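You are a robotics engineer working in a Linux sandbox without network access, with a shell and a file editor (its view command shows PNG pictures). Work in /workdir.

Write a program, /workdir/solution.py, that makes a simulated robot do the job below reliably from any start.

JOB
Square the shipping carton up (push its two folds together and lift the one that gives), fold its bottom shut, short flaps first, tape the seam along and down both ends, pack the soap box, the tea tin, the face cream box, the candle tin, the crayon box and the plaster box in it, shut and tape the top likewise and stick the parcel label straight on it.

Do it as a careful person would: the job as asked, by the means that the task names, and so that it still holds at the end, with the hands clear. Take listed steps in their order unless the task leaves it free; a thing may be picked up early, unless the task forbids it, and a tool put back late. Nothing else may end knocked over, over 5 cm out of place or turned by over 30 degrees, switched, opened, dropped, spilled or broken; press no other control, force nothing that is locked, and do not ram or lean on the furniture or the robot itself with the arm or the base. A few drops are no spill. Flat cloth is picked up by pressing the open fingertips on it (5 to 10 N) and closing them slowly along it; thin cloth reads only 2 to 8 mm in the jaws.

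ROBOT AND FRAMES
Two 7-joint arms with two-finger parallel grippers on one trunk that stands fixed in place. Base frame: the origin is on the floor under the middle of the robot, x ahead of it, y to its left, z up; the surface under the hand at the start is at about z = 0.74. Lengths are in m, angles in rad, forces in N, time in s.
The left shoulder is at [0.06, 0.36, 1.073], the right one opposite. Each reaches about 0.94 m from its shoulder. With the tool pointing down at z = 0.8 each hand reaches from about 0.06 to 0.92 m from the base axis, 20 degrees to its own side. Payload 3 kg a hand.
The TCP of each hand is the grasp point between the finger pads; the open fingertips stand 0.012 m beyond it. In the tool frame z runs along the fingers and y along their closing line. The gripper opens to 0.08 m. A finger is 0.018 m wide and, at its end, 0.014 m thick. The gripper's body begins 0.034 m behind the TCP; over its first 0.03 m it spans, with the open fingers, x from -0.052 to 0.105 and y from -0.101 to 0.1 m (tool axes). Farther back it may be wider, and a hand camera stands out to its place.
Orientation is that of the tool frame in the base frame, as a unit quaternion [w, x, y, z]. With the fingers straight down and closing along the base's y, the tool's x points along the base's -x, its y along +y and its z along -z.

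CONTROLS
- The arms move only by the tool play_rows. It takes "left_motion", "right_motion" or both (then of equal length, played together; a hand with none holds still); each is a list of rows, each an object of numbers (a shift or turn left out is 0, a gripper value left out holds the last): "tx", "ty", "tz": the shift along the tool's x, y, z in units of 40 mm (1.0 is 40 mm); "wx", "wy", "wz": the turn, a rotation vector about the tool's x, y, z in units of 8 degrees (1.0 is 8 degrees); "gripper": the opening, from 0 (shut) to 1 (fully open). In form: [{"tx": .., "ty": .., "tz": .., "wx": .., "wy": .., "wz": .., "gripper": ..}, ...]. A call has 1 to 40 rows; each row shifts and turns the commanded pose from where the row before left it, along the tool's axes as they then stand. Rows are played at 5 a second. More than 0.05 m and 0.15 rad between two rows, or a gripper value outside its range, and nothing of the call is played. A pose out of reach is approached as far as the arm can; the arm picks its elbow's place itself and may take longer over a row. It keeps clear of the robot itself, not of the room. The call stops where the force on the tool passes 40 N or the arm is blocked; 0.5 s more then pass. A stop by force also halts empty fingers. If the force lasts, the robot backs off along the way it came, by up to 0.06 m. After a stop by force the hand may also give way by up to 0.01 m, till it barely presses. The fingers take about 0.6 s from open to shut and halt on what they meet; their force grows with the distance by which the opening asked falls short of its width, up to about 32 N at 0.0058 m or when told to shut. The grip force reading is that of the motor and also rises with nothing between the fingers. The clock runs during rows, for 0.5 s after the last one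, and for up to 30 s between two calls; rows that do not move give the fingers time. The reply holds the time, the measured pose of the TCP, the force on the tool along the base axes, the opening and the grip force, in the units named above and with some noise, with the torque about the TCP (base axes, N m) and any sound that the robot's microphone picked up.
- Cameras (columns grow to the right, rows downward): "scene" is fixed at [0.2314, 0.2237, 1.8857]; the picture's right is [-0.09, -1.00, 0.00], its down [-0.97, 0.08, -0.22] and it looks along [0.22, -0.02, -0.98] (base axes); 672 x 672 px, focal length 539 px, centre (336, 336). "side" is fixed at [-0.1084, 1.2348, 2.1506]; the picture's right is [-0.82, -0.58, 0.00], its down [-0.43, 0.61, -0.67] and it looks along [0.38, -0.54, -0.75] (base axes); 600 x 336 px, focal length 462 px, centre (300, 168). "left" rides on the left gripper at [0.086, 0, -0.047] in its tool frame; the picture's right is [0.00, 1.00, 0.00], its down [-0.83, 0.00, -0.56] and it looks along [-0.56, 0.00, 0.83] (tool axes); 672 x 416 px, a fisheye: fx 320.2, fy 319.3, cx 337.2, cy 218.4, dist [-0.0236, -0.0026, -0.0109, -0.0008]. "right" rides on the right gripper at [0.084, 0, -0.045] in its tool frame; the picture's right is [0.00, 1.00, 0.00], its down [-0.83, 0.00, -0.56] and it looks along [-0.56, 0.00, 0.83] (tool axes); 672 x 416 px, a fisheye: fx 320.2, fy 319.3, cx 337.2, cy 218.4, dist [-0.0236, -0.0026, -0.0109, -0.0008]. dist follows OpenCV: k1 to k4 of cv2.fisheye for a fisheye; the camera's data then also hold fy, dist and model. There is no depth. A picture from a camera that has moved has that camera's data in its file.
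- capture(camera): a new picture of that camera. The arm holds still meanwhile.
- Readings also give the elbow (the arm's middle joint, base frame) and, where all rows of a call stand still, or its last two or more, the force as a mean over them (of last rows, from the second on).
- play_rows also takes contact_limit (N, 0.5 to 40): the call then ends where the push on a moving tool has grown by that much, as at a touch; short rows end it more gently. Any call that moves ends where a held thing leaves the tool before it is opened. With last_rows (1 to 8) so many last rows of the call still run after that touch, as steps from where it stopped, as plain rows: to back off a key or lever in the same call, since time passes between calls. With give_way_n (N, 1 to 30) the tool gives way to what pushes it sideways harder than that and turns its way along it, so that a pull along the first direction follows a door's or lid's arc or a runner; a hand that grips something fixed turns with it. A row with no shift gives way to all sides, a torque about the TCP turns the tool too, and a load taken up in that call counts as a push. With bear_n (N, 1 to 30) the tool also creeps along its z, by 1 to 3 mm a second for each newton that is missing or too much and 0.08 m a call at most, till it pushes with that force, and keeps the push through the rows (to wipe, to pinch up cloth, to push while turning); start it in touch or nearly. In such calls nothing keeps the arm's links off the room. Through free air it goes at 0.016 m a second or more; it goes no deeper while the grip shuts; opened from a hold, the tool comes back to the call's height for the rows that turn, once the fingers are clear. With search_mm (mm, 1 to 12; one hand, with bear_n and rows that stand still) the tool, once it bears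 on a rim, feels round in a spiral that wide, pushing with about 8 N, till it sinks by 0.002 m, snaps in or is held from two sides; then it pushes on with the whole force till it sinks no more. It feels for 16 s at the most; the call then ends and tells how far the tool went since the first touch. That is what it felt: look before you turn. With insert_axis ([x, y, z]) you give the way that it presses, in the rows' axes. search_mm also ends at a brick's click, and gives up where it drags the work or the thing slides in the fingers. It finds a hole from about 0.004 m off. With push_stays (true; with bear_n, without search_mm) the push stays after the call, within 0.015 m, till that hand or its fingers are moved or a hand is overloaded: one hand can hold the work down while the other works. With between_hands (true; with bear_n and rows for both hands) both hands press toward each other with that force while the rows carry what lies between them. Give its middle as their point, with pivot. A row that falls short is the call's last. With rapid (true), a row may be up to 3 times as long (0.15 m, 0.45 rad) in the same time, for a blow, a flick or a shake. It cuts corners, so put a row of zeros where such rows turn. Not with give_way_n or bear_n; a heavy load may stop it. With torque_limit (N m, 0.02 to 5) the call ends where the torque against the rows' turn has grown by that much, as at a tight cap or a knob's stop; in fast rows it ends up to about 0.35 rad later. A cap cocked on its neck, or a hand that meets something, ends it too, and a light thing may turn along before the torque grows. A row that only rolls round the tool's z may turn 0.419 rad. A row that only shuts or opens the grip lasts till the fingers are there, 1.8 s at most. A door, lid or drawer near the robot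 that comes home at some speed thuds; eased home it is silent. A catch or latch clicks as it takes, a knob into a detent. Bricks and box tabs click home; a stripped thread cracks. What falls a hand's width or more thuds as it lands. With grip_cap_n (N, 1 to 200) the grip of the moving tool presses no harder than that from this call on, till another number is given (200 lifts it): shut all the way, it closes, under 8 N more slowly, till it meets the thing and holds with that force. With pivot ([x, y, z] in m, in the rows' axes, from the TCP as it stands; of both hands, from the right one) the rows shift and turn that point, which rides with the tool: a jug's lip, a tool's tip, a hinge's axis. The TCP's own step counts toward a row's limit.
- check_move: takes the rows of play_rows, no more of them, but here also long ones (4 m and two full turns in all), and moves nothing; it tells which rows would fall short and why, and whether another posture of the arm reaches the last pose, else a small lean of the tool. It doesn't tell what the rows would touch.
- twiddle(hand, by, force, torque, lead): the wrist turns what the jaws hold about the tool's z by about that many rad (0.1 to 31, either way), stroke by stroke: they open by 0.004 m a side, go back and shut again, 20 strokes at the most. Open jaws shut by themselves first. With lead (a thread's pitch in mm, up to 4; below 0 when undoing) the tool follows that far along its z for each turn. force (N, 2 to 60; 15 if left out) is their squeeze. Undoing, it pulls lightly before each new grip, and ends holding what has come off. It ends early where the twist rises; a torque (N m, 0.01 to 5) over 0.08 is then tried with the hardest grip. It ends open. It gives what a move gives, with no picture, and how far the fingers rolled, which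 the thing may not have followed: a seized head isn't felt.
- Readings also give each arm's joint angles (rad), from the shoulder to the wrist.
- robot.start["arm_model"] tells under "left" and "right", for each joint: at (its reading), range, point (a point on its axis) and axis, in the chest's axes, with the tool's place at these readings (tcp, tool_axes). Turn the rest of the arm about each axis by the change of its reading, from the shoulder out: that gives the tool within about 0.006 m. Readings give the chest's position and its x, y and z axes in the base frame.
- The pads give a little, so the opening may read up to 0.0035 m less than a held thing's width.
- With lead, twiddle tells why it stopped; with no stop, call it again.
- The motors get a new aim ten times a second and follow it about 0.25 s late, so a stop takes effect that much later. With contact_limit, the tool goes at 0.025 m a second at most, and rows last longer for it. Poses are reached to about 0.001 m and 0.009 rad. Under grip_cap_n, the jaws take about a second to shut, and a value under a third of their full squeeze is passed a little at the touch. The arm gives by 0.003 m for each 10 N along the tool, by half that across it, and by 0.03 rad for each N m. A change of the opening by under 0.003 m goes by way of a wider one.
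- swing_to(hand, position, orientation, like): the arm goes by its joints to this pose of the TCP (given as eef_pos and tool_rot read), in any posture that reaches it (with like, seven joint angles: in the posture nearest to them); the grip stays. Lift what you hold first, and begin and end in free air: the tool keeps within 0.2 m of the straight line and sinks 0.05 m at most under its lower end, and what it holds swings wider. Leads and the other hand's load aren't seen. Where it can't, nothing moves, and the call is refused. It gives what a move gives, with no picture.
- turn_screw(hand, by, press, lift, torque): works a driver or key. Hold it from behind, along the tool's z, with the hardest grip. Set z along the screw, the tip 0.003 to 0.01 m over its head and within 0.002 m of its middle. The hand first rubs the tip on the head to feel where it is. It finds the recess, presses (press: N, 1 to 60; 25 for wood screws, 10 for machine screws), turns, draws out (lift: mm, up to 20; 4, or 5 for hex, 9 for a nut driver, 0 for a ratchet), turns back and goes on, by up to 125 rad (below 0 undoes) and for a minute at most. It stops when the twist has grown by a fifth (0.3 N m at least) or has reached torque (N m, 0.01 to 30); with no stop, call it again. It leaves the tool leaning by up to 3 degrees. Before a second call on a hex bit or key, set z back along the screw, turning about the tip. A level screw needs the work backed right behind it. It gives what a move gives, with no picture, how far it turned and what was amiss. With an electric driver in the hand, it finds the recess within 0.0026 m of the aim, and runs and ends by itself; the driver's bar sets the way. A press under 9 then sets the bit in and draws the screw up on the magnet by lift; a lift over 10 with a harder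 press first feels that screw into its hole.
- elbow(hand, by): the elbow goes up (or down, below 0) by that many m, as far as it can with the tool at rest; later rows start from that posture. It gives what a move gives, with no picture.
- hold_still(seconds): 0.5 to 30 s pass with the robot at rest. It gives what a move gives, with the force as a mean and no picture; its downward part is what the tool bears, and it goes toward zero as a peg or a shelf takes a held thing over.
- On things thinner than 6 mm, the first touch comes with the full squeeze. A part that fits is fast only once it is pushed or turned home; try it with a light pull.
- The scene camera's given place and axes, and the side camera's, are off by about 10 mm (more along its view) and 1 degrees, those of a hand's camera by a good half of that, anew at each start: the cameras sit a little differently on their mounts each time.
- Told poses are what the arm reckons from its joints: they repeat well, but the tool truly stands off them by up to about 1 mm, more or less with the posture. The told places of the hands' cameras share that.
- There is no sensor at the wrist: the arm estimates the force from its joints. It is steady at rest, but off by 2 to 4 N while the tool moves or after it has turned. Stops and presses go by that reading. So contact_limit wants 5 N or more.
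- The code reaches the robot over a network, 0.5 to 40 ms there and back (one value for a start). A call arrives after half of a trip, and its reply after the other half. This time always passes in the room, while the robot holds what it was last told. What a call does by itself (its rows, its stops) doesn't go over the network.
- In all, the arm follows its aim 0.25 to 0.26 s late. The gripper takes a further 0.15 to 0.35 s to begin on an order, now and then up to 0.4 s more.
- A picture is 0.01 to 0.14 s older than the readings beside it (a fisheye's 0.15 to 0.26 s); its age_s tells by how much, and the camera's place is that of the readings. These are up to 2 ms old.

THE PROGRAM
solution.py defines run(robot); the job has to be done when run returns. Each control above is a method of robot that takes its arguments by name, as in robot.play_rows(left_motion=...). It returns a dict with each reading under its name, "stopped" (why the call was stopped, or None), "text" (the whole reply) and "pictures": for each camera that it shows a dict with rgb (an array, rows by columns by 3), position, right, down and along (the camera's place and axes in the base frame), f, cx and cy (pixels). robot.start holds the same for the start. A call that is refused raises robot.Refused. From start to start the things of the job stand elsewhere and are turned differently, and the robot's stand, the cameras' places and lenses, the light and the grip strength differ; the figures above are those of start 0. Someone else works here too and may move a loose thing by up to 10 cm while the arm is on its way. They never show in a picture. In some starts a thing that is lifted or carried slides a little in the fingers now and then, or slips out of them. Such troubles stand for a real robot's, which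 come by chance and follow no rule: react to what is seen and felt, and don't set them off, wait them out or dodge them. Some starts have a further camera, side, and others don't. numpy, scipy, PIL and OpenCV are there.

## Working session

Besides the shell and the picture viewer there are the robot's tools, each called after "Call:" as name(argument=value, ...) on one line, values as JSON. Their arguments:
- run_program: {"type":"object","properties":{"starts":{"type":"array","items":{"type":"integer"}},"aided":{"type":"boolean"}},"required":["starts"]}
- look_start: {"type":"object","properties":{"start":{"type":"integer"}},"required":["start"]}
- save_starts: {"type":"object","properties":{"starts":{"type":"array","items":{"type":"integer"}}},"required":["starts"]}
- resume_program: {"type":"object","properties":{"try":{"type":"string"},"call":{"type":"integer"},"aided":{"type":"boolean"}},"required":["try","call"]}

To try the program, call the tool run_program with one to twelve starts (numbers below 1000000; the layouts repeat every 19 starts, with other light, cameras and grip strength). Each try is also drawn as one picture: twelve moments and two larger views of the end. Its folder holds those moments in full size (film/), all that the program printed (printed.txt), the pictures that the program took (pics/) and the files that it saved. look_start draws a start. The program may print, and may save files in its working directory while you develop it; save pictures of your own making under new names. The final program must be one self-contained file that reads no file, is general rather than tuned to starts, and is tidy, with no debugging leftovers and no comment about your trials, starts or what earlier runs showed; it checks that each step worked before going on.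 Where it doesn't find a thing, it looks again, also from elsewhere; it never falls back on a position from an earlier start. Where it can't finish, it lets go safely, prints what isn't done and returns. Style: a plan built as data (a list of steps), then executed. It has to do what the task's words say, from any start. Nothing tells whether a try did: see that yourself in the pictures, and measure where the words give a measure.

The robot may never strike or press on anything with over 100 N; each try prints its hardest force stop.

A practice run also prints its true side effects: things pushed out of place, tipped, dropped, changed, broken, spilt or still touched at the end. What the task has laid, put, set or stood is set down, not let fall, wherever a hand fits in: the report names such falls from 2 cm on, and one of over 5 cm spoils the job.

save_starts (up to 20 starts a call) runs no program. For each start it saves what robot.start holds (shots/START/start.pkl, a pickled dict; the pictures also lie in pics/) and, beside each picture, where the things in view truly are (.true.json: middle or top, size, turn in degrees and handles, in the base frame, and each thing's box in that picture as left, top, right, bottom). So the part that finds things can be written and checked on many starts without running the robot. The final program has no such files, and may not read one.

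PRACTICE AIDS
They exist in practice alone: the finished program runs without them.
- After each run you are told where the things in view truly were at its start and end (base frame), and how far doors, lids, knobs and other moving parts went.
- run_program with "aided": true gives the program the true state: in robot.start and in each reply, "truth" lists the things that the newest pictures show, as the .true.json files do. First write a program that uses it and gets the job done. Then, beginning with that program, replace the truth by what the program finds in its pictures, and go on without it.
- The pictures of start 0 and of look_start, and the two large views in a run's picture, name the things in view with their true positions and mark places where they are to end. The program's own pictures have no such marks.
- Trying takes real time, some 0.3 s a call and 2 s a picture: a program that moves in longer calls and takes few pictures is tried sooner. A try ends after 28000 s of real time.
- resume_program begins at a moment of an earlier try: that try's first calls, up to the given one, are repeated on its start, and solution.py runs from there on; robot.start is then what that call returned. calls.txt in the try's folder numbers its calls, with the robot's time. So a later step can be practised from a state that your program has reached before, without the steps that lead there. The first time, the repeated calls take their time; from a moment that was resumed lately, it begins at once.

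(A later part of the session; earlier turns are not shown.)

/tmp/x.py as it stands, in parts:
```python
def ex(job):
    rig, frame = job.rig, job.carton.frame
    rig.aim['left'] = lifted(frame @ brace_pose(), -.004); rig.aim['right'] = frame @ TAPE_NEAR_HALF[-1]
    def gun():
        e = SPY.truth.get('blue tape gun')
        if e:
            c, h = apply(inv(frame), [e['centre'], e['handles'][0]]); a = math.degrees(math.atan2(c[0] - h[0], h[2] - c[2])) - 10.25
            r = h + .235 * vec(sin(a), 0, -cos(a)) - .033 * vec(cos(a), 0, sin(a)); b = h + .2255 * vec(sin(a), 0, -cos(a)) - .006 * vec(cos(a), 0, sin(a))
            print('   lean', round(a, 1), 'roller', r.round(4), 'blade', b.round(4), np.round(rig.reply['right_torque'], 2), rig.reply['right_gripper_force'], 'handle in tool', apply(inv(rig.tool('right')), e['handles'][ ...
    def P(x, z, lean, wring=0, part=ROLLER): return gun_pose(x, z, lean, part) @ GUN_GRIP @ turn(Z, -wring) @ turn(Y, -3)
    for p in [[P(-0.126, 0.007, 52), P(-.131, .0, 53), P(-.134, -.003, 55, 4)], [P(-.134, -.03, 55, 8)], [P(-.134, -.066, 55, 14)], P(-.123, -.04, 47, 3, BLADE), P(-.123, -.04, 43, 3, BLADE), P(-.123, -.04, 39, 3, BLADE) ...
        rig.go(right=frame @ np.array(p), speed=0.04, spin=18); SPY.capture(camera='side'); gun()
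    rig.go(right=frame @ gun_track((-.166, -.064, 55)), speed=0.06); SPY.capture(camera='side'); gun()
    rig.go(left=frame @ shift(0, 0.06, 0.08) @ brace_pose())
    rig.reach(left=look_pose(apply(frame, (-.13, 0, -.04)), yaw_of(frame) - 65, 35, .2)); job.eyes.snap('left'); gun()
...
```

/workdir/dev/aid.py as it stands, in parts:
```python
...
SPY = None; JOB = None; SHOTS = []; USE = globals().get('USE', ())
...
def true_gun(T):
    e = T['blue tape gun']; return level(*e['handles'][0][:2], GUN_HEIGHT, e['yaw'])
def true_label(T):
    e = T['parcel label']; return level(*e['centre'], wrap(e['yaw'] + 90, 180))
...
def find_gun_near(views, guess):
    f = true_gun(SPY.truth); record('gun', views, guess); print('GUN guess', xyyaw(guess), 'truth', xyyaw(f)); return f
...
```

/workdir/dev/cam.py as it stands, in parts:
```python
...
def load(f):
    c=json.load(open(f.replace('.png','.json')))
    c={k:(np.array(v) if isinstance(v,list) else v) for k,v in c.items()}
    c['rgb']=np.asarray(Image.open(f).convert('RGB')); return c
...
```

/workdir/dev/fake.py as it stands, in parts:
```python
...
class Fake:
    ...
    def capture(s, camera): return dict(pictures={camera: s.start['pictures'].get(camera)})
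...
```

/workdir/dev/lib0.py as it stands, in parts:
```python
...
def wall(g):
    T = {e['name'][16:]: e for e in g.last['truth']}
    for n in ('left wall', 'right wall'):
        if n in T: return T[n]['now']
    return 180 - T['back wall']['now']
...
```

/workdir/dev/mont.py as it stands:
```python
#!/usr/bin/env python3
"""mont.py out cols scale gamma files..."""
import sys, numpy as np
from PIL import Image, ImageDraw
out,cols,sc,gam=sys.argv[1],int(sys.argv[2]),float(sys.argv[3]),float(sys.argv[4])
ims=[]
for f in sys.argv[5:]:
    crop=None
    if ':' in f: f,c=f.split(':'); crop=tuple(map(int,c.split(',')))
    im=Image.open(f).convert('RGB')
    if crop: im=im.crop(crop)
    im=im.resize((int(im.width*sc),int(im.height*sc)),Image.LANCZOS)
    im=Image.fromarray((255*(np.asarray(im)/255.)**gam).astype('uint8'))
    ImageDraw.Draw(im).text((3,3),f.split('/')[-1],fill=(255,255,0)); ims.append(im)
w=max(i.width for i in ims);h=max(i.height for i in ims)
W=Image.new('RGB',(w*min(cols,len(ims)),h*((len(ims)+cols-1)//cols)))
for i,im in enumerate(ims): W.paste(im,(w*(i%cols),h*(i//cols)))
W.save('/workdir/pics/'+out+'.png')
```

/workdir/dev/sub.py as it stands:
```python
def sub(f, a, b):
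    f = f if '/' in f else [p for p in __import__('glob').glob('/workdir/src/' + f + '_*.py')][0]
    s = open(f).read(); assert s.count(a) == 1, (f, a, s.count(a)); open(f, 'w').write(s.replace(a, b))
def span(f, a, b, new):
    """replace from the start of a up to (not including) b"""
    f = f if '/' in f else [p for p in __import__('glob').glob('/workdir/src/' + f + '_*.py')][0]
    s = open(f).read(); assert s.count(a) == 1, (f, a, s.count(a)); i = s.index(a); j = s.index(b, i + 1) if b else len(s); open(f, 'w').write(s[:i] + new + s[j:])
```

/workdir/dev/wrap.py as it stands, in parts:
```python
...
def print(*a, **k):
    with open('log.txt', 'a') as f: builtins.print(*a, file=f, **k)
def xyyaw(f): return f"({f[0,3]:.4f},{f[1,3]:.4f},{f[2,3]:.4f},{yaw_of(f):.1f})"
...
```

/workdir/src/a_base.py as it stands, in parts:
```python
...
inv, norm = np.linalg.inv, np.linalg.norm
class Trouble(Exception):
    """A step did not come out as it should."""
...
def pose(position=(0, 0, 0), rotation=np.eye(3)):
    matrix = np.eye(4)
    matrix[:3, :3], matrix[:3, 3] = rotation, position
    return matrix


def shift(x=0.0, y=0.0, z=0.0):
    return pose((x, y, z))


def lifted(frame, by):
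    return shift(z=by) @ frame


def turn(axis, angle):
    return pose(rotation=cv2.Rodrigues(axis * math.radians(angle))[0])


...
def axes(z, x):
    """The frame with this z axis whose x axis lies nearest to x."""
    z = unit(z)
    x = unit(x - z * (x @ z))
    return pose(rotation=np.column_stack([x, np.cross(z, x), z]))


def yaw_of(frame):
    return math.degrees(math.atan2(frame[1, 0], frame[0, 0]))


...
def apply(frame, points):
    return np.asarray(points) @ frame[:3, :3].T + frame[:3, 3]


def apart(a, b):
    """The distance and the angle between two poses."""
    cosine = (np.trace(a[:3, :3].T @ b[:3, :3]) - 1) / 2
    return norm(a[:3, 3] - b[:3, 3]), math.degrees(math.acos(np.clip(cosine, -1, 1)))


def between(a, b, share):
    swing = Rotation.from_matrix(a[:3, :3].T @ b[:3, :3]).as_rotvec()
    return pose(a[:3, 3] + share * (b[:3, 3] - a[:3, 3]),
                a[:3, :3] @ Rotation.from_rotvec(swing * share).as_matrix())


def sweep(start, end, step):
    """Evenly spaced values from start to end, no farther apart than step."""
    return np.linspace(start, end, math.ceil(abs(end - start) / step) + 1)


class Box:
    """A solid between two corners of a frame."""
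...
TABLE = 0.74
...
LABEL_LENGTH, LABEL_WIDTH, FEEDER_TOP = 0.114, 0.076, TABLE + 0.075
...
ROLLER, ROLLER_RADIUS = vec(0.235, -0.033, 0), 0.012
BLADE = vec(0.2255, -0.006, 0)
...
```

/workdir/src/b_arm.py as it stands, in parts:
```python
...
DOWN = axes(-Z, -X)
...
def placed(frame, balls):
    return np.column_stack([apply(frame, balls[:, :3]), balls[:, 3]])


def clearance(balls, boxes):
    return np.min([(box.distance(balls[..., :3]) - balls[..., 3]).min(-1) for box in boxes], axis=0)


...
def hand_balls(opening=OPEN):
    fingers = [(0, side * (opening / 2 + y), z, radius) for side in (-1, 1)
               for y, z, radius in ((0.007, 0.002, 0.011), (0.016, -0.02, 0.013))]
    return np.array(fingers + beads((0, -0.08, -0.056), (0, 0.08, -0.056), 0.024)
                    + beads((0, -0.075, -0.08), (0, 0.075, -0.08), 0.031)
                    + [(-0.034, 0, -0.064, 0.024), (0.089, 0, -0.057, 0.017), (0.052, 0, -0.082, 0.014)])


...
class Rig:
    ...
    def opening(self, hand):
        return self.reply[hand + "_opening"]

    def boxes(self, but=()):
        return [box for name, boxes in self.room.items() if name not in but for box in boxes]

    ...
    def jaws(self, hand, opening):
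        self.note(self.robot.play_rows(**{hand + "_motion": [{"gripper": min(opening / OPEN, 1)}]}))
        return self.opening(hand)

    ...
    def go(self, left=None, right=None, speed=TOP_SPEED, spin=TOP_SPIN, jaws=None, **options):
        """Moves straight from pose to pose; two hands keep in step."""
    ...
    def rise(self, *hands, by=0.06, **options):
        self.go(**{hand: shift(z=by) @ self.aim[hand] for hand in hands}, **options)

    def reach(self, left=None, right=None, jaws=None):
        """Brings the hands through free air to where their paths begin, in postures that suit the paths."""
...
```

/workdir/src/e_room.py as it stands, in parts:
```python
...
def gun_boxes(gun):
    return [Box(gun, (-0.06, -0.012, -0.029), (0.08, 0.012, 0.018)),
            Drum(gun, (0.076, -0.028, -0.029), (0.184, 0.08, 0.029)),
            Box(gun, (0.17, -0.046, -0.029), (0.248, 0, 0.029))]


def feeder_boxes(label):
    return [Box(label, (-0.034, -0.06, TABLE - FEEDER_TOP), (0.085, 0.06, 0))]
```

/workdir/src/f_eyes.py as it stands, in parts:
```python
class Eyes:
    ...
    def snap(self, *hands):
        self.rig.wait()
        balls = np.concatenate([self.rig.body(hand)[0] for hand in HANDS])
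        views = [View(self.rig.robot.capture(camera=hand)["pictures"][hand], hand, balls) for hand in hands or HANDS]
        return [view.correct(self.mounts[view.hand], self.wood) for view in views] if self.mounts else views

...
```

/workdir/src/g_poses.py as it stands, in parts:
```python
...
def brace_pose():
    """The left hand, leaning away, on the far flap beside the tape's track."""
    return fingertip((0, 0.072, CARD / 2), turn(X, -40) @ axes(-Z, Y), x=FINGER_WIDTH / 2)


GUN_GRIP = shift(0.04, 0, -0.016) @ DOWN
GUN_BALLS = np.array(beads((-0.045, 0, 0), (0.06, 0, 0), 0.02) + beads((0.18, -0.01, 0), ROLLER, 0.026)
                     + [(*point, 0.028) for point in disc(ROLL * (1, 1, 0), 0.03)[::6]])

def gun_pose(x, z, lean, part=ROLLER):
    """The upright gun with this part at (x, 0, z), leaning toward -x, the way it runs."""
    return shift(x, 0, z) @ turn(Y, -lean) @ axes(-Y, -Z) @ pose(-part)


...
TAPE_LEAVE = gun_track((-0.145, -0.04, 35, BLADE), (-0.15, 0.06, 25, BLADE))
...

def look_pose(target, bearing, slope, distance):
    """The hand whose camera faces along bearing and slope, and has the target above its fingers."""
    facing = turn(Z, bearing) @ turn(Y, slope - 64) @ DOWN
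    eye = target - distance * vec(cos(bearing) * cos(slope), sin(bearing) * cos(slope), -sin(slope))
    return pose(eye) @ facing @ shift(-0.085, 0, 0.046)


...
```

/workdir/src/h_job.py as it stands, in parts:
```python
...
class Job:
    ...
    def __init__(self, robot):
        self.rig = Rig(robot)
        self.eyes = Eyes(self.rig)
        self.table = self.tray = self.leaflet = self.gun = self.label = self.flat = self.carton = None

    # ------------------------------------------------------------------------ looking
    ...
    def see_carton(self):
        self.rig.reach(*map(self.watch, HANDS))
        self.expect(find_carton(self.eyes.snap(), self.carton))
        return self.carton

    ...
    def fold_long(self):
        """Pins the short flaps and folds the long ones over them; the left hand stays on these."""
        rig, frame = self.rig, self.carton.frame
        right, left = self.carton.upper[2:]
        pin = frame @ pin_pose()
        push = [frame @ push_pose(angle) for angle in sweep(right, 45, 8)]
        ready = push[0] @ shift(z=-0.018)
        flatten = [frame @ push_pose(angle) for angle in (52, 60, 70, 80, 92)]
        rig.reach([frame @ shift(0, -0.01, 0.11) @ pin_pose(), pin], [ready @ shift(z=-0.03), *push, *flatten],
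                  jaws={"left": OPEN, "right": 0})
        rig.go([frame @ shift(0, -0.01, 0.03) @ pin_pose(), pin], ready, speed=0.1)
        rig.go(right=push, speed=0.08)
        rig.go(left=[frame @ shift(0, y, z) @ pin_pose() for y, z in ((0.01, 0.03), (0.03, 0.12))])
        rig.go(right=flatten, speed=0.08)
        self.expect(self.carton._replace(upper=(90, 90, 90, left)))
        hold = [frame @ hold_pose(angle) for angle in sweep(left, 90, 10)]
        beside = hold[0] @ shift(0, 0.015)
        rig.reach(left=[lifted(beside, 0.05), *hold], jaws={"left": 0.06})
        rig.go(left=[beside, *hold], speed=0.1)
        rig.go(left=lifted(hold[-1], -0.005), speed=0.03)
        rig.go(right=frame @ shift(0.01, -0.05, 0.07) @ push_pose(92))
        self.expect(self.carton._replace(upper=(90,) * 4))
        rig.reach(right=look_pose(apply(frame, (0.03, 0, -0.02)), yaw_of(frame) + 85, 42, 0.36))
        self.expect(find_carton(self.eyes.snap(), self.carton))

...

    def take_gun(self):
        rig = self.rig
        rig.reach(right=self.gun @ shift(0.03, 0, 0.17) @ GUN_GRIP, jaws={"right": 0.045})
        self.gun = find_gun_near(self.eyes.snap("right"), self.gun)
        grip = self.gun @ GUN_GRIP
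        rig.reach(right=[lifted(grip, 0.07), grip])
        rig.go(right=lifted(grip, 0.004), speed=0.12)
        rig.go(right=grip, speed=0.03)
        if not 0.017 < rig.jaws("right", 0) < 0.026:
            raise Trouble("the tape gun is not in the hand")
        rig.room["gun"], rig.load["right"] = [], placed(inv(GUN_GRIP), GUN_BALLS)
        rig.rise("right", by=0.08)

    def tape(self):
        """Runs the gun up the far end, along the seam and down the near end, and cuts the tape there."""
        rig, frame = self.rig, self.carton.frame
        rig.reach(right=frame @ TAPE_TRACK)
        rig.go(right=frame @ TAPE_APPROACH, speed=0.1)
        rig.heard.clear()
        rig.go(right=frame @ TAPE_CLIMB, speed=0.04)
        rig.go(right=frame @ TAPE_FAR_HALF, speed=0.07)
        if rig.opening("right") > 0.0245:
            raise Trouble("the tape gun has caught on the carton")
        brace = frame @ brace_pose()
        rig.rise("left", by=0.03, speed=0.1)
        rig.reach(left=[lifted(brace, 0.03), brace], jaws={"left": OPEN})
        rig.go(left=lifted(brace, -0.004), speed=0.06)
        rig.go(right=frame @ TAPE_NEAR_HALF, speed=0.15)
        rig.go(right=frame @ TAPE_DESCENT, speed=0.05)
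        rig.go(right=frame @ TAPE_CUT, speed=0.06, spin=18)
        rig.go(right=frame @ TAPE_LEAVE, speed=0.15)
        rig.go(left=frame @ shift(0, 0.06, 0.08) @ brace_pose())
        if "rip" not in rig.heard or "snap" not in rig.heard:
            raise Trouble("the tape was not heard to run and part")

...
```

```bash
cd /workdir && dev/lg 044 0 99 | tail -40| sed 's/|.*\/90//'; python3 dev/mont.py a 3 1.2 0.7 $(ls runs/044*/pics/*left.png | tail -1 | sed 's/$/:120,0,552,340/')
```

```text
--- 044_start12
== 8 ex (call 104,cpu 0,03:37:07)
 #105 play6 t=196.5 R(.232,.054,1.062) F(-5,1,-5) o22  heard: rip 
 lean 55.6 roller [-.1349 .002 -.0019] blade [-.1275 .002 .0257] [ .39 .25 -.16] 29.1 handle in tool [ .0401 .0014 -.0164]
 #107 play4 t=197.9 R(.231,.055,1.035) F(-7,1,-5) o23  heard: rip 
 lean 55.6 roller [-.1349 .002 -.0299] blade [-.1275 .002 -.0023] [ .14 .39 -.02] 29.0 handle in tool [ .0389 .0036 -.0168]
 #109 play5 t=199.4 R(.231,.055,.999) F(-6,1,-6) o25  heard: rip 
 lean 56.2 roller [-.1324 .0019 -.0652] blade [-.1253 .0019 -.0375] [.25 .57 .07] 29.1 handle in tool [ .037 .007 -.017]
 #111 play6 t=201.1 R(.253,.058,1.018) F(-1,0,-5) o25  
 lean 40.7 roller [-.1516 .0023 -.0796] blade [-.1374 .0023 -.0548] [ .17 -.24 -.06] 29.2 handle in tool [ .0369 .0062 -.0169]
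 #113 play2 t=202.2 R(.263,.059,1.027) F(-4,1,-4) o25  
 lean 37.8 roller [-.1512 .002 -.076 ] blade [-.1356 .002 -.052 ] [ .29 -.2 -.48] 29.1 handle in tool [ .0371 .0049 -.0172]
 #115 play2 t=203.2 R(.273,.059,1.035) F(-2,-1,-6) o24  
 lean 34.8 roller [-.1498 .0005 -.0727] blade [-.1331 .0005 -.0495] [ .23 -.23 -.25] 28.9 handle in tool [ .0369 .0046 -.0175]
 #117 play2 t=204.1 R(.283,.060,1.043) F(-2,1,-6) o24  
 lean 32.3 roller [-.1473 .0001 -.0693] blade [-.1296 .0001 -.0468] [ .25 -.2 -.23] 29.6 handle in tool [ .0362 .0034 -.0179]
 #119 play2 t=205.0 R(.293,.062,1.050) F(-4,0,-2) o24  
 lean 27.6 roller [-.1524 .0005 -.0676] blade [-.1329 .0005 -.0467] [-.14 .04 -.19] 28.6 handle in tool [ .0361 .0038 -.0179]
 #121 play9 t=207.3 R(.201,.051,1.002) F(-1,3,-5) o23  
 lean 49.0 roller [-.1798 .0011 -.0791] blade [-.1693 .0011 -.0525] [ .46 -.14 -.06] 29.6 handle in tool [ .0366 .0038 -.0172]
 #123 play3 t=208.5 L(.492,.204,1.022) F(2,0,-1) o80  
 #124 play4 t=209.9 L(.344,.113,1.002) F(2,0,1) o80  
 lean 49.0 roller [-.18 .0011 -.0792] blade [-.1694 .0011 -.0526] [ .24 .01 -.01] 29.0 handle in tool [ .0369 .0041 -.0175]
```

View /workdir/pics/a.png

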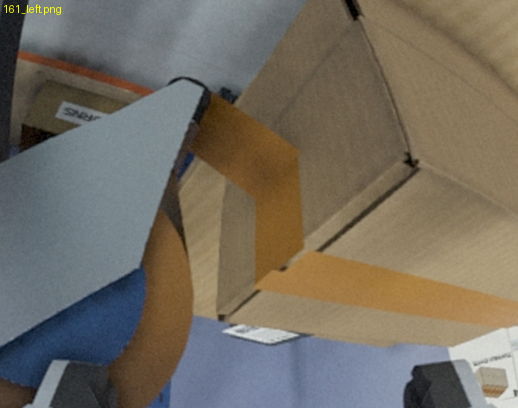

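```bash
cd /workdir && python3 - <<'E'
s=open('/tmp/x.py').read()
a=s.index('    for p in [['); b=s.index('PLAN[8]')
s=s[:a]+'''    for p in [[P(-0.126, 0.007, 52), P(-.131, .0, 53), P(-.134, -.003, 55, 4), P(-.134, -.062, 55, 13)], P(-.123, -.036, 47, 13, BLADE), P(-.123, -.036, 41, 13, BLADE), P(-.123, -.036, 35, 13, BLADE), P(-.123, -.036, 29, 13, BLADE)]:
        rig.go(right=frame @ np.array(p), speed=0.04, spin=18); SPY.capture(camera='side'); gun()
    rig.go(right=frame @ P(-.166, -.064, 35, 10), speed=0.06)
    if 'snap' not in rig.heard:
        rig.go(right=frame @ TAPE_LEAVE[1], speed=0.15)
        a, b = rig.aim['right'], lifted(job.gun @ GUN_GRIP, .3)
        for k in range(1, 11):
            rig.go(right=between(a, b, k / 10), speed=0.15)
            g = inv(frame) @ rig.aim['right'] @ inv(GUN_GRIP); print('   end in gun frame from roller', apply(inv(g), (-.1235, 0, -.062)) - ROLLER)
            if 'snap' in rig.heard: break
    rig.go(left=frame @ shift(0, 0.06, 0.08) @ brace_pose())
    rig.reach(right=lifted(job.gun @ GUN_GRIP, .2))
    rig.reach(left=look_pose(apply(frame, (-.12, 0, -.03)), yaw_of(frame) - 30, 40, .22)); job.eyes.snap('left')
'''+s[b:]
open('/tmp/x.py','w').write(s)
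E
dev/res 038_start12 8 8 /tmp/x.py
```

```text
call 104
1665 solution.py
```

Call:
resume_program(try="038_start12", call=112, aided=true)

```text
start 12: the program ran to its end; ended at 212 s after 16 calls; force stops 0; side effects: tape gun is still touched; picture: runs/045_start12/film.png
truly, at the start (base frame, m): shipping carton middle [0.573, 0.151, 0.742], turned -93.0 degrees; soap box middle [0.839, 0.378, 0.758], turned 170.0 degrees; shipping carton inside top [0.529, 0.153, 0.828], turned -93.0 degrees; tea tin middle [0.741, 0.399, 0.765], turned -173.0 degrees; face cream box middle [0.643, 0.421, 0.765], turned 163.0 degrees; candle tin middle [0.857, 0.461, 0.761], turned 132.0 degrees; crayon box middle [0.76, 0.483, 0.754], turned 165.0 degrees; plaster box middle [0.662, 0.505, 0.757], turned 171.0 degrees; parcel label middle [0.641, -0.369, 0.815], turned -101.0 degrees; shipping carton back bottom flap middle [0.47, -0.013, 0.752], turned to 0.0 degrees (shut 90.0, open 0.0); shipping carton back wall middle [0.563, -0.019, 0.752], turned to 178.0 degrees (shut 90.0, open 0.0); shipping carton left bottom flap middle [0.485, 0.191, 0.749], turned to 0.0 degrees (shut 90.0, open 0.0); shipping carton left wall middle [0.575, 0.186, 0.749], turned to 2.0 degrees (shut 90.0, open 0.0); shipping carton back top flap middle [0.657, -0.024, 0.752], turned to 0.0 degrees (shut 90.0, open 0.0); shipping carton front bottom flap middle [0.48, 0.156, 0.742], turned to 0.0 degrees (shut 90.0, open 0.0); blue tape gun middle [0.586, -0.202, 0.769], turned -9.0 degrees
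truly, at the end (base frame, m): shipping carton middle [0.501, 0.16, 0.876], turned -173.0 degrees; soap box middle [0.839, 0.378, 0.758], turned 170.0 degrees; shipping carton inside top [0.512, 0.074, 0.921], turned -173.0 degrees; tea tin middle [0.741, 0.399, 0.765], turned -173.0 degrees; face cream box middle [0.643, 0.421, 0.765], turned 163.0 degrees; candle tin middle [0.857, 0.461, 0.761], turned 132.0 degrees; crayon box middle [0.76, 0.483, 0.754], turned 165.0 degrees; plaster box middle [0.662, 0.505, 0.757], turned 171.0 degrees; parcel label middle [0.641, -0.369, 0.815], turned -101.0 degrees; blue tape gun middle [0.589, -0.204, 0.966], turned -12.0 degrees; shipping carton right bottom flap middle [0.431, 0.062, 0.923], turned to 90.0 degrees (shut 90.0, open 0.0); shipping carton right wall middle [0.388, 0.058, 0.876], turned to 87.9 degrees (shut 90.0, open 0.0); shipping carton back wall middle [0.517, -0.013, 0.876], turned to 92.1 degrees (shut 90.0, open 0.0); shipping carton front bottom flap middle [0.507, 0.117, 0.927], turned to 90.3 degrees (shut 90.0, open 0.0); shipping carton back bottom flap middle [0.512, 0.03, 0.927], turned to 90.1 degrees (shut 90.0, open 0.0); shipping carton right top flap middle [0.388, 0.058, 0.787], turned to -0.0 degrees (shut 90.0, open 0.0)
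truly, parts that move: shipping carton back bottom flap turns from 90 (shut) to 0 (open) degrees: 0 at the start, 0 to 90.2 on the way, 90.1 at the end; shipping carton back wall turns from 90 (shut) to 0 (open) degrees: 178 at the start, 92.1 to 178 on the way, 92.1 at the end; shipping carton left bottom flap turns from 90 (shut) to 0 (open) degrees: 0 at the start, 0 to 90 on the way, 90 at the end; shipping carton left wall turns from 90 (shut) to 0 (open) degrees: 2 at the start, 2 to 87.9 on the way, 87.9 at the end; shipping carton back top flap turns from 90 (shut) to 0 (open) degrees: 0 at the start, 0 to 1.3 on the way, 1.3 at the end; shipping carton front bottom flap turns from 90 (shut) to 0 (open) degrees: 0 at the start, 0 to 90.3 on the way, 90.3 at the end; shipping carton right bottom flap turns from 90 (shut) to 0 (open) degrees: 90 at the start, 90 to 90 on the way, 90 at the end; shipping carton front top flap turns from 90 (shut) to 0 (open) degrees: -1.1 at the start, -1.1 to -0.3 on the way, -0.3 at the end
```

```bash
cd /workdir && dev/lg 045 0 99 | tail -40| sed 's/|.*\/90//'; python3 dev/mont.py a 3 1.2 0.7 $(ls runs/045*/pics/*left.png | tail -1 | sed 's/$/:120,0,552,340/')
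```

```text
--- 045_start12
== 8 ex (call 104,cpu 0,03:39:01)
 #105 play14 t=198.1 R(.231,.055,1.002) F(-7,0,-7) o25  heard: rip,rip 
 lean 56.2 roller [-.1323 .0019 -.0611] blade [-.1252 .0019 -.0334] [.2 .69 .04] 29.1 handle in tool [ .0373 .0065 -.0169]
 #107 play4 t=199.5 R(.252,.057,1.021) F(-6,0,-5) o25  
 lean 48.1 roller [-.1323 .0019 -.0616] blade [-.1213 .0019 -.0352] [ .11 .53 -.16] 29.0 handle in tool [ .0374 .0065 -.0166]
 #109 play3 t=200.6 R(.267,.059,1.036) F(-4,1,-6) o25  
 lean 42.1 roller [-.1341 .0017 -.0596] blade [-.1204 .0017 -.0345] [ .21 .26 -.13] 29.2 handle in tool [ .0371 .0066 -.0167]
 #111 play3 t=201.7 R(.282,.061,1.047) F(-6,-1,-4) o25  heard: snap 
 lean 36.5 roller [-.1356 .0015 -.0575] blade [-.1195 .0015 -.0338] [ .17 .24 -.18] 28.8 handle in tool [ .0374 .0062 -.017 ]
 #113 play3 t=202.9 R(.297,.063,1.058) F(-12,-2,2) o25  
 lean 30.0 roller [-.1406 .0022 -.056 ] blade [-.1219 .0022 -.0342] [ .1 .42 -.33] 29.2 handle in tool [ .037 .0065 -.0169]
 #115 play4 t=204.2 R(.257,.058,1.042) F(-2,2,-7) o24  
 #116 play3 t=205.3 L(.492,.203,1.023) F(3,-1,-2) o80  
 #117 play17 t=209.3 R(.530,-.209,.954) F(1,-0,-2) o23  
 #118 play8 t=211.4 L(.324,.085,1.030) F(2,1,-0) o80  
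```

View /workdir/pics/a.png

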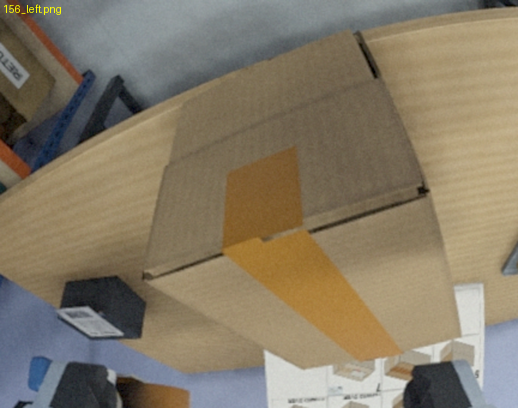

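```bash
cd /workdir
cat dev/sub.py; cat dev/dry.py | head -70; cat dev/dryall; cat dev/load.py
```

```text
def sub(f, a, b):
    f = f if '/' in f else [p for p in __import__('glob').glob('/workdir/src/' + f + '_*.py')][0]
    s = open(f).read(); assert s.count(a) == 1, (f, a, s.count(a)); open(f, 'w').write(s.replace(a, b))
def span(f, a, b, new):
    """replace from the start of a up to (not including) b"""
    f = f if '/' in f else [p for p in __import__('glob').glob('/workdir/src/' + f + '_*.py')][0]
    s = open(f).read(); assert s.count(a) == 1, (f, a, s.count(a)); i = s.index(a); j = s.index(b, i + 1) if b else len(s); open(f, 'w').write(s[:i] + new + s[j:])
"""dry.py [-v] starts: the plan on a kinematic robot, with things where they are expected"""
import sys, os; sys.path.insert(0, '/workdir/dev'); from fake import Fake
exec(open('/workdir/dev/load.py').read())
LAY = pickle.load(open('/workdir/dev/layouts.pkl', 'rb')); V = '-v' in sys.argv
def layout(n):
    if n in FOUND: return FOUND[n]
    T = LAY[n]; k = T.get('labelled carton'); lf = T.get('carton leaflet')
    exec(open('/workdir/dev/aid.py').read().split('def show_carton')[0], globals())
    it = true_items(T); tray = level(*np.mean([p[:2, 3] for p in it.values()], 0), .745, yaw_of(it[SOAP]) - 4)
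    return dict(table=shift(*TABLES[n], TABLE), tray=tray, leaflet=level(*LEAF[n]), gun=true_gun(T), label=true_label(T), flat=true_flat(T))
def dry(n):
    f = layout(n); T = LAY[n]; worst = {}; cur = [None]
    def watch(s, e):
        for h, err in e.items():
            b = job.rig.arms[h].balls(s.q[h][None], np.concatenate([hand_balls(s.op[h]), job.rig.load[h] * (1, 1, 1, .4 if h == 'left' else 1)]))[0]
            o = HANDS[h == 'left']; ob = job.rig.arms[o].balls(s.q[o][None], np.concatenate([hand_balls(s.op[o]), job.rig.load[o]]))[0]
            vals = {h[0] + ' miss': .004 - np.max(err), 'arms': spacing(b, ob) - .005, **{h[0] + ' ' + k: clearance(b[12:], v) + (.003 if k == 'table' else 0 if k == 'items' else -.005) for k, v in job.rig.room.items() if v and k != 'carton' and not (k == 'tray' and 'pack' in cur[0]) and not (k == 'gun' and 'tape gun' in cur[0] and 'reach' not in cur[0]) and not (k == 'feeder' and 'label' in cur[0])}}
            for k, v in vals.items():
                if v < worst.get(k, (0,))[0]:
                    own = job.rig.arms[h].owner + [7] * 99; tag = ''
                    if k == 'arms': i, j = np.unravel_index((norm(b[:, None, :3] - ob[:, :3], axis=-1) - b[:, None, 3] - ob[:, 3]).argmin(), (len(b), len(ob))); tag = f'{h[0]}{own[i]}-{own[j]}'
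                    elif 'miss' not in k: tag = own[12 + np.min([x.distance(b[12:, :3]) - b[12:, 3] for x in job.rig.room[k[2:]]], 0).argmin()]
                    worst[k] = (round(float(v), 3), tag, *[fr.lineno for fr in traceback.extract_stack() if 'h_job' in fr.filename])
    r = Fake(n, watch); job = Job(r)
    job.eyes.snap = lambda *h: job.rig.wait() or [0, 0]; job.eyes.calibrate = lambda v: 0
    items = {i: level(*T[i.name]['centre'][:2], TRAY_FLOOR, T[i.name]['yaw']) for i in ITEMS}
    same = lambda v, g, *a, **k: g
    globals().update(TopView=lambda *a: 0, find_table=lambda t: f['table'], find_tray=lambda t: f['tray'], find_leaflet=lambda t: f['leaflet'], find_gun=lambda v, *a: f['gun'], find_label=lambda v, *a: f['label'], find_flat=lambda v: [f['flat']],
                     find_flat_near=same, find_gun_near=same, find_label_near=same, find_carton=same, find_items=lambda *a: items)
    jaws = job.rig.jaws; way0 = job.rig.way
    def way(h, *a):
        w = way0(h, *a)
        if '-w' in sys.argv and (w.swings or w.strain > .03): print('    way', h, [fr.lineno for fr in traceback.extract_stack() if 'h_job' in fr.filename], f'strain {w.strain:.2f}', 'SWING' if w.swings else '', w.trail[0].round(2), w.trail[-1].round(2))
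        return w
    job.rig.way = way
    def fake_jaws(h, o):
        if o == 0: o = .022 if 'take' in cur[0] else step.arguments[0].size[1] if 'pack' in cur[0] else .003 if 'bring' in cur[0] else 0
        return jaws(h, o)
    job.rig.jaws = fake_jaws
    for k, step in enumerate(PLAN):
        cur[0] = step.title; worst.clear(); t, sw, c = r.t, r.swings, time.process_time()
        try: step.action(job, *step.arguments); msg = ''
        except Trouble as e: msg = 'TROUBLE ' + str(e) + ' @' + str([fr.lineno for fr in traceback.extract_tb(sys.exc_info()[2]) if 'h_job' in fr.filename])
        bad = {k: v for k, v in worst.items() if v[0] < -.002}
        if V or bad or msg: print(n, k, step.title, f't={r.t - t:.0f} swings={r.swings - sw} cpu={time.process_time() - c:.1f}', bad or '', msg, xyyaw(job.carton.frame if job.carton else job.flat))
        if msg: break
    print(n, f'total t={r.t:.0f} swings={r.swings} calls={r.calls}', 'edge', f['table'][0, 3].round(2), 'work', xyyaw(job.work_spot()), flush=True)
    return job
if __name__ == '__main__':
    for n in [int(a) for a in sys.argv[1:] if a[0] != '-']: job = dry(n)
#!/bin/bash
export OMP_NUM_THREADS=1; cd /workdir; A=(); B=(); k=0
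for s in "$@"; do if [ $((k%2)) = 0 ]; then A+=($s); else B+=($s); fi; k=$((k+1)); done
python3 dev/dry.py ${A[@]} > /tmp/w/o1 2>&1 & python3 dev/dry.py ${B[@]} > /tmp/w/o2 2>&1; wait; cat /tmp/w/o1 /tmp/w/o2 | cut -c1-200
import glob, pickle, sys, time
for f in sorted(glob.glob('/workdir/src/*.py')) + ['/workdir/dev/wrap.py']:
    exec(compile(open(f).read(), f, 'exec'))
print = builtins.print
FOUND = {s: dict(zip('table tray leaflet gun label flat'.split(), f)) if not isinstance(f, dict) else f for s, f in pickle.load(open('/workdir/dev/found.pkl', 'rb')).items()}
START = pickle.load(open('/workdir/shots/0/start.pkl', 'rb'))
```

```bash
cd /workdir && cat > /tmp/t.py <<'E'
exec(open('/workdir/dev/sub.py').read())
sub('e', "    return [Box(label, (-0.034, -0.06, TABLE - FEEDER_TOP), (0.085, 0.06, 0))]", """    return [Box(label, (-0.034, -0.06, TABLE - FEEDER_TOP), (0.085, 0.06, 0)),
            Box(label, (-LABEL_LENGTH / 2, -LABEL_WIDTH / 2, -0.003), (0, LABEL_WIDTH / 2, 0.001))]""")
exec(open('/workdir/dev/load.py').read())
exec(open('/workdir/dev/aid.py').read().split('def show_carton')[0])
LAY = pickle.load(open('/workdir/dev/layouts.pkl', 'rb'))
for n in range(19):
    T=LAY[n]
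    try: g,l=true_gun(T),true_label(T)
    except KeyError as e: print(n,e); continue
    print(n, xyyaw(g), xyyaw(inv(g)@l), [round(float(clearance(placed(g@shift(-d)@GUN_GRIP,hand_balls(.045)),feeder_boxes(l))),3) for d in (0,.01,.02,.03,.04,.05)], [round(float(clearance(placed(g@shift(0,d)@GUN_GRIP,hand_balls(.045)),feeder_boxes(l))),3) for d in (.01,.02,.03)])
E
python3 /tmp/t.py
```

```text
0 (0.3800,-0.1880,0.7690,3.0) (0.0919,-0.1380,0.0460,-19.0) [-0.013, -0.003, 0.005, 0.013, 0.022, 0.031] [-0.007, 0.002, 0.011]
1 (0.3710,-0.1950,0.7690,5.0) (0.1112,-0.1402,0.0460,-6.0) [0.001, 0.009, 0.016, 0.025, 0.034, 0.043] [0.008, 0.017, 0.026]
2 (0.5220,-0.3710,0.7690,-4.0) (0.1134,-0.1454,0.0460,6.0) [0.01, 0.017, 0.022, 0.029, 0.037, 0.045] [0.014, 0.02, 0.027]
3 (0.5850,-0.3330,0.7690,11.0) (0.0760,-0.1645,0.0460,-1.0) [0.0, 0.003, 0.009, 0.016, 0.024, 0.03] [0.01, 0.02, 0.03]
4 (0.5660,-0.2750,0.7690,-1.0) (0.1587,-0.1513,0.0460,12.0) [0.046, 0.053, 0.061, 0.07, 0.078, 0.087] [0.052, 0.056, 0.062]
5 (0.5040,-0.1420,0.7690,0.0) (0.1280,-0.1380,0.0460,0.0) [0.012, 0.02, 0.028, 0.037, 0.046, 0.055] [0.019, 0.026, 0.034]
6 (0.4040,-0.2420,0.7690,0.0) (0.1280,-0.1380,0.0460,0.0) [0.012, 0.02, 0.028, 0.037, 0.046, 0.055] [0.019, 0.026, 0.034]
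7 (0.4490,-0.2200,0.7690,1.0) (0.1583,-0.1568,0.0460,-13.0) [0.049, 0.058, 0.067, 0.077, 0.086, 0.096] [0.053, 0.059, 0.065]
8 (0.4530,-0.2360,0.7690,2.0) (0.1310,-0.1467,0.0460,3.0) [0.021, 0.027, 0.035, 0.043, 0.052, 0.06] [0.028, 0.035, 0.041]
9 (0.4020,-0.2000,0.7690,-8.0) (0.1477,-0.1459,0.0460,7.0) [0.033, 0.04, 0.049, 0.057, 0.066, 0.075] [0.039, 0.047, 0.052]
10 (0.4730,-0.2890,0.7690,2.0) (0.0971,-0.1415,0.0460,-1.0) [-0.001, 0.001, 0.007, 0.014, 0.021, 0.029] [0.003, 0.008, 0.015]
11 (0.4840,-0.1080,0.7690,-2.0) (0.1196,-0.1579,0.0460,-13.0) [0.018, 0.026, 0.033, 0.042, 0.051, 0.06] [0.026, 0.034, 0.042]
12 (0.4910,-0.2050,0.7690,-9.0) (0.1738,-0.1385,0.0460,-2.0) [0.052, 0.062, 0.071, 0.081, 0.091, 0.1] [0.056, 0.06, 0.065]
13 (0.5040,-0.1920,0.7690,0.0) (0.1280,-0.1380,0.0460,0.0) [0.012, 0.02, 0.028, 0.037, 0.046, 0.055] [0.019, 0.026, 0.034]
14 (0.4540,-0.1420,0.7690,0.0) (0.1280,-0.1380,0.0460,0.0) [0.012, 0.02, 0.028, 0.037, 0.046, 0.055] [0.019, 0.026, 0.034]
15 'blue tape gun'
16 'blue tape gun'
17 (0.5700,-0.2510,0.7690,-3.0) (0.1143,-0.1753,0.0460,8.0) [0.028, 0.034, 0.041, 0.048, 0.056, 0.065] [0.036, 0.044, 0.053]
18 (0.3500,-0.1790,0.7690,3.0) (0.1134,-0.2052,0.0460,2.0) [0.052, 0.057, 0.062, 0.069, 0.076, 0.083] [0.06, 0.069, 0.079]
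```

```bash
cd /workdir && cat > /tmp/t.py <<'E'
exec(open('/workdir/dev/sub.py').read())
span('g', "def gun_pose(", "def look_pose", '''def gun_pose(x, z, lean, wring=0):
    """The right hand when the gun's roller is at (x, 0, z) and it leans toward -x, the way it runs.

    Wringing the hand further than the gun can follow presses the roller on a wall.
    """
    gun = shift(x, 0, z) @ turn(Y, -lean) @ axes(-Y, -Z) @ pose(-ROLLER)
    return gun @ GUN_GRIP @ turn(Z, -wring) @ turn(Y, -GUN_SAG)


def gun_track(*stations):
    return np.array([gun_pose(*station) for station in stations])


TAPE_APPROACH = gun_track((0.150, 0.04, -22), (0.146, -0.03, -29), (0.142, -0.042, -34))
TAPE_CLIMB = gun_track((0.134, -0.042, -35, -4), (0.134, -0.012, -32, -8), (0.134, 0, -22, -9),
                       (0.131, 0.009, -8, -9), (0.120, 0.011, 0, -7), (0.10, 0.010, -2, -4))
TAPE_FAR_HALF = gun_track((0.08, 0.009, -8, -2), (0.05, 0.009, -17, -1), (0.02, 0.009, -25))
TAPE_NEAR_HALF = gun_track(*((0.02 - 0.138 * k, 0.009, 75 * k - 25) for k in sweep(0.08, 1, 0.08)))
TAPE_DESCENT = gun_track((-0.127, 0.008, 52), (-0.133, 0.002, 53), (-0.134, -0.003, 55, 4), (-0.134, -0.058, 55, 13))
TAPE_CUT = gun_track((-0.134, -0.058, 45, 13), (-0.137, -0.056, 37, 13), (-0.139, -0.054, 32, 13))
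TAPE_LEAVE = gun_track((-0.16, -0.05, 32, 9), (-0.165, 0.04, 22, 6))
TAPE_TRACK = np.concatenate([TAPE_APPROACH, TAPE_CLIMB, TAPE_FAR_HALF, TAPE_NEAR_HALF,
                             TAPE_DESCENT, TAPE_CUT, TAPE_LEAVE])


''')
sub('g', "GUN_GRIP = shift(0.04, 0, -0.016) @ DOWN\n", "GUN_GRIP, GUN_SAG = shift(0.04, 0, -0.016) @ DOWN, 3\n")
span('h', "    def take_gun(self):", "    def tape(self):", '''    def slide_gun(self, goal):
        """Slides the gun on the table with the fingertips, so that the hand's body stays high."""
        rig = self.rig
        start, end = (lifted(gun @ GUN_GRIP, 0.035) for gun in (self.gun, goal))
        rig.reach(right=[lifted(start, 0.035), start, end], jaws={"right": 0.045})
        rig.go(right=start, speed=0.08)
        rig.jaws("right", 0)
        rig.go(right=end, speed=0.05)
        rig.jaws("right", 0.045)
        self.gun, rig.room["gun"] = goal, gun_boxes(goal)

    def take_gun(self):
        rig = self.rig
        rig.reach(right=self.gun @ shift(0.03, 0, 0.17) @ GUN_GRIP, jaws={"right": 0.045})
        self.gun = self.gun_home = find_gun_near(self.eyes.snap("right"), self.gun)
        others = rig.boxes(but=("table", "gun"))

        def cramped(gun):
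            gap = clearance(placed(gun @ GUN_GRIP, hand_balls(0.045)), others)
            return 10 * max(0.008 - gap, 0) + apart(gun, self.gun)[0]

        free = min((self.gun @ shift(-back) for back in sweep(0, 0.04, 0.01)), key=cramped)
        if apart(free, self.gun)[0] > 0.005:
            self.slide_gun(free)
        grip = self.gun @ GUN_GRIP
        rig.reach(right=[lifted(grip, 0.05), grip])
        rig.go(right=lifted(grip, 0.005), speed=0.1)
        rig.go(right=grip, speed=0.025)
        if not 0.017 < rig.jaws("right", 0) < 0.026:
            raise Trouble("the tape gun is not in the hand")
        rig.room["gun"], rig.load["right"] = [], placed(inv(GUN_GRIP), GUN_BALLS)
        rig.rise("right", by=0.08)

''')
sub('h', '''        rig.rise("right", by=0.08)
        self.see_carton()''', '''        rig.rise("right", by=0.07)
        if apart(self.gun, self.gun_home)[0] > 0.015:
            self.slide_gun(self.gun_home)
            rig.rise("right", by=0.04)
        self.see_carton()''')
sub('h', "self.label = self.flat = self.carton = None", "self.label = self.flat = self.carton = None\n        self.gun_home = None")
sub('h', "rig.go(right=frame @ TAPE_CLIMB, speed=0.04)", "rig.go(right=frame @ TAPE_CLIMB, speed=0.04, spin=25)")
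sub('h', "rig.go(right=frame @ TAPE_DESCENT, speed=0.05)", "rig.go(right=frame @ TAPE_DESCENT, speed=0.04, spin=18)")
sub('h', 'if rig.opening("right") > 0.0245:', 'if rig.opening("right") > 0.026:')
sub('h', "for angle in (52, 60, 70, 80, 92)]", "for angle in (52, 60, 70, 80, 94)]")
E
python3 /tmp/t.py && dev/dryall 0 1 2 3 4 6 7 8 9 10 12 17 18
```

```text
0 24 tape the top t=0 swings=0 cpu=2.0  TROUBLE the right arm finds no clear way @[317] (0.3967,0.1784,0.8455,11.0)
0 total t=458 swings=12 calls=274 edge 0.25 work (0.3967,0.1784,0.7400,11.0)
2 total t=513 swings=10 calls=291 edge 0.4 work (0.5616,0.0044,0.7400,-11.0)
4 total t=515 swings=9 calls=290 edge 0.45 work (0.5671,0.0221,0.7400,-10.0)
7 1 make room round the flat carton t=10 swings=0 cpu=0.7 {'r gun': (-0.009, 7, 121)}  (0.4606,0.1670,0.7400,-85.0)
7 total t=544 swings=17 calls=308 edge 0.35 work (0.4155,0.1480,0.7400,8.0)
9 26 stick the label on t=43 swings=3 cpu=1.1 {'arms': (-0.003, 'l4-7', 425)}  (0.3870,0.1843,0.8455,12.0)
9 total t=541 swings=18 calls=307 edge 0.3 work (0.3870,0.1843,0.7400,12.0)
12 26 stick the label on t=44 swings=2 cpu=1.9 {'arms': (-0.008, 'r7-4', 423)}  (0.5090,0.0890,0.8455,-2.0)
12 total t=519 swings=12 calls=297 edge 0.4 work (0.5090,0.0890,0.7400,-2.0)
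18 1 make room round the flat carton t=17 swings=1 cpu=2.1 {'arms': (-0.02, 'l5-4', 120)}  (0.4280,0.2759,0.7400,-75.0)
18 2 square the carton up t=29 swings=2 cpu=2.6 {'l miss': (-0.091, '', 144)} TROUBLE an arm fell short of its aim @[144] (0.4280,0.2759,0.7400,-75.0)
18 total t=61 swings=3 calls=31 edge 0.26 work (0.3775,0.1898,0.7400,13.0)
1 22 fold the top's long flaps t=18 swings=2 cpu=1.9 {'arms': (-0.005, 'l7-4', 271), 'l miss': (-0.062, '', 271)} TROUBLE an arm fell short of its aim @[271] (0.3679,0.1955,0.8455,14.0)
1 total t=452 swings=20 calls=262 edge 0.25 work (0.3679,0.1955,0.7400,14.0)
3 22 fold the top's long flaps t=30 swings=2 cpu=2.4 {'arms': (-0.003, 'l4-4', 272)}  (0.5670,0.0222,0.8455,-10.0)
3 total t=526 swings=10 calls=295 edge 0.45 work (0.5670,0.0222,0.7400,-10.0)
6 3 turn its bottom up t=20 swings=1 cpu=1.2 {'r rack': (-0.006, 3, 184, 165)}  (0.4500,0.1464,0.9280,90.0)
6 total t=535 swings=16 calls=303 edge 0.3 work (0.4151,0.1664,0.7400,9.0)
8 total t=534 swings=20 calls=308 edge 0.35 work (0.4332,0.1536,0.7400,7.0)
10 26 stick the label on t=50 swings=2 cpu=1.2 {'arms': (-0.02, 'l4-7', 426, 58)}  (0.3967,0.1785,0.8455,11.0)
10 total t=545 swings=12 calls=319 edge 0.35 work (0.3967,0.1785,0.7400,11.0)
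17 2 square the carton up t=33 swings=0 cpu=0.2 {'l tray': (-0.003, 7, 138)}  (0.5510,0.0925,0.8285,-90.0)
17 total t=519 swings=9 calls=291 edge 0.45 work (0.5670,0.0223,0.7400,-10.0)
```

```bash
cd /workdir && ./build dev/wrap.py dev/aid.py dev/exe.py
```

```text
1666 solution.py
```

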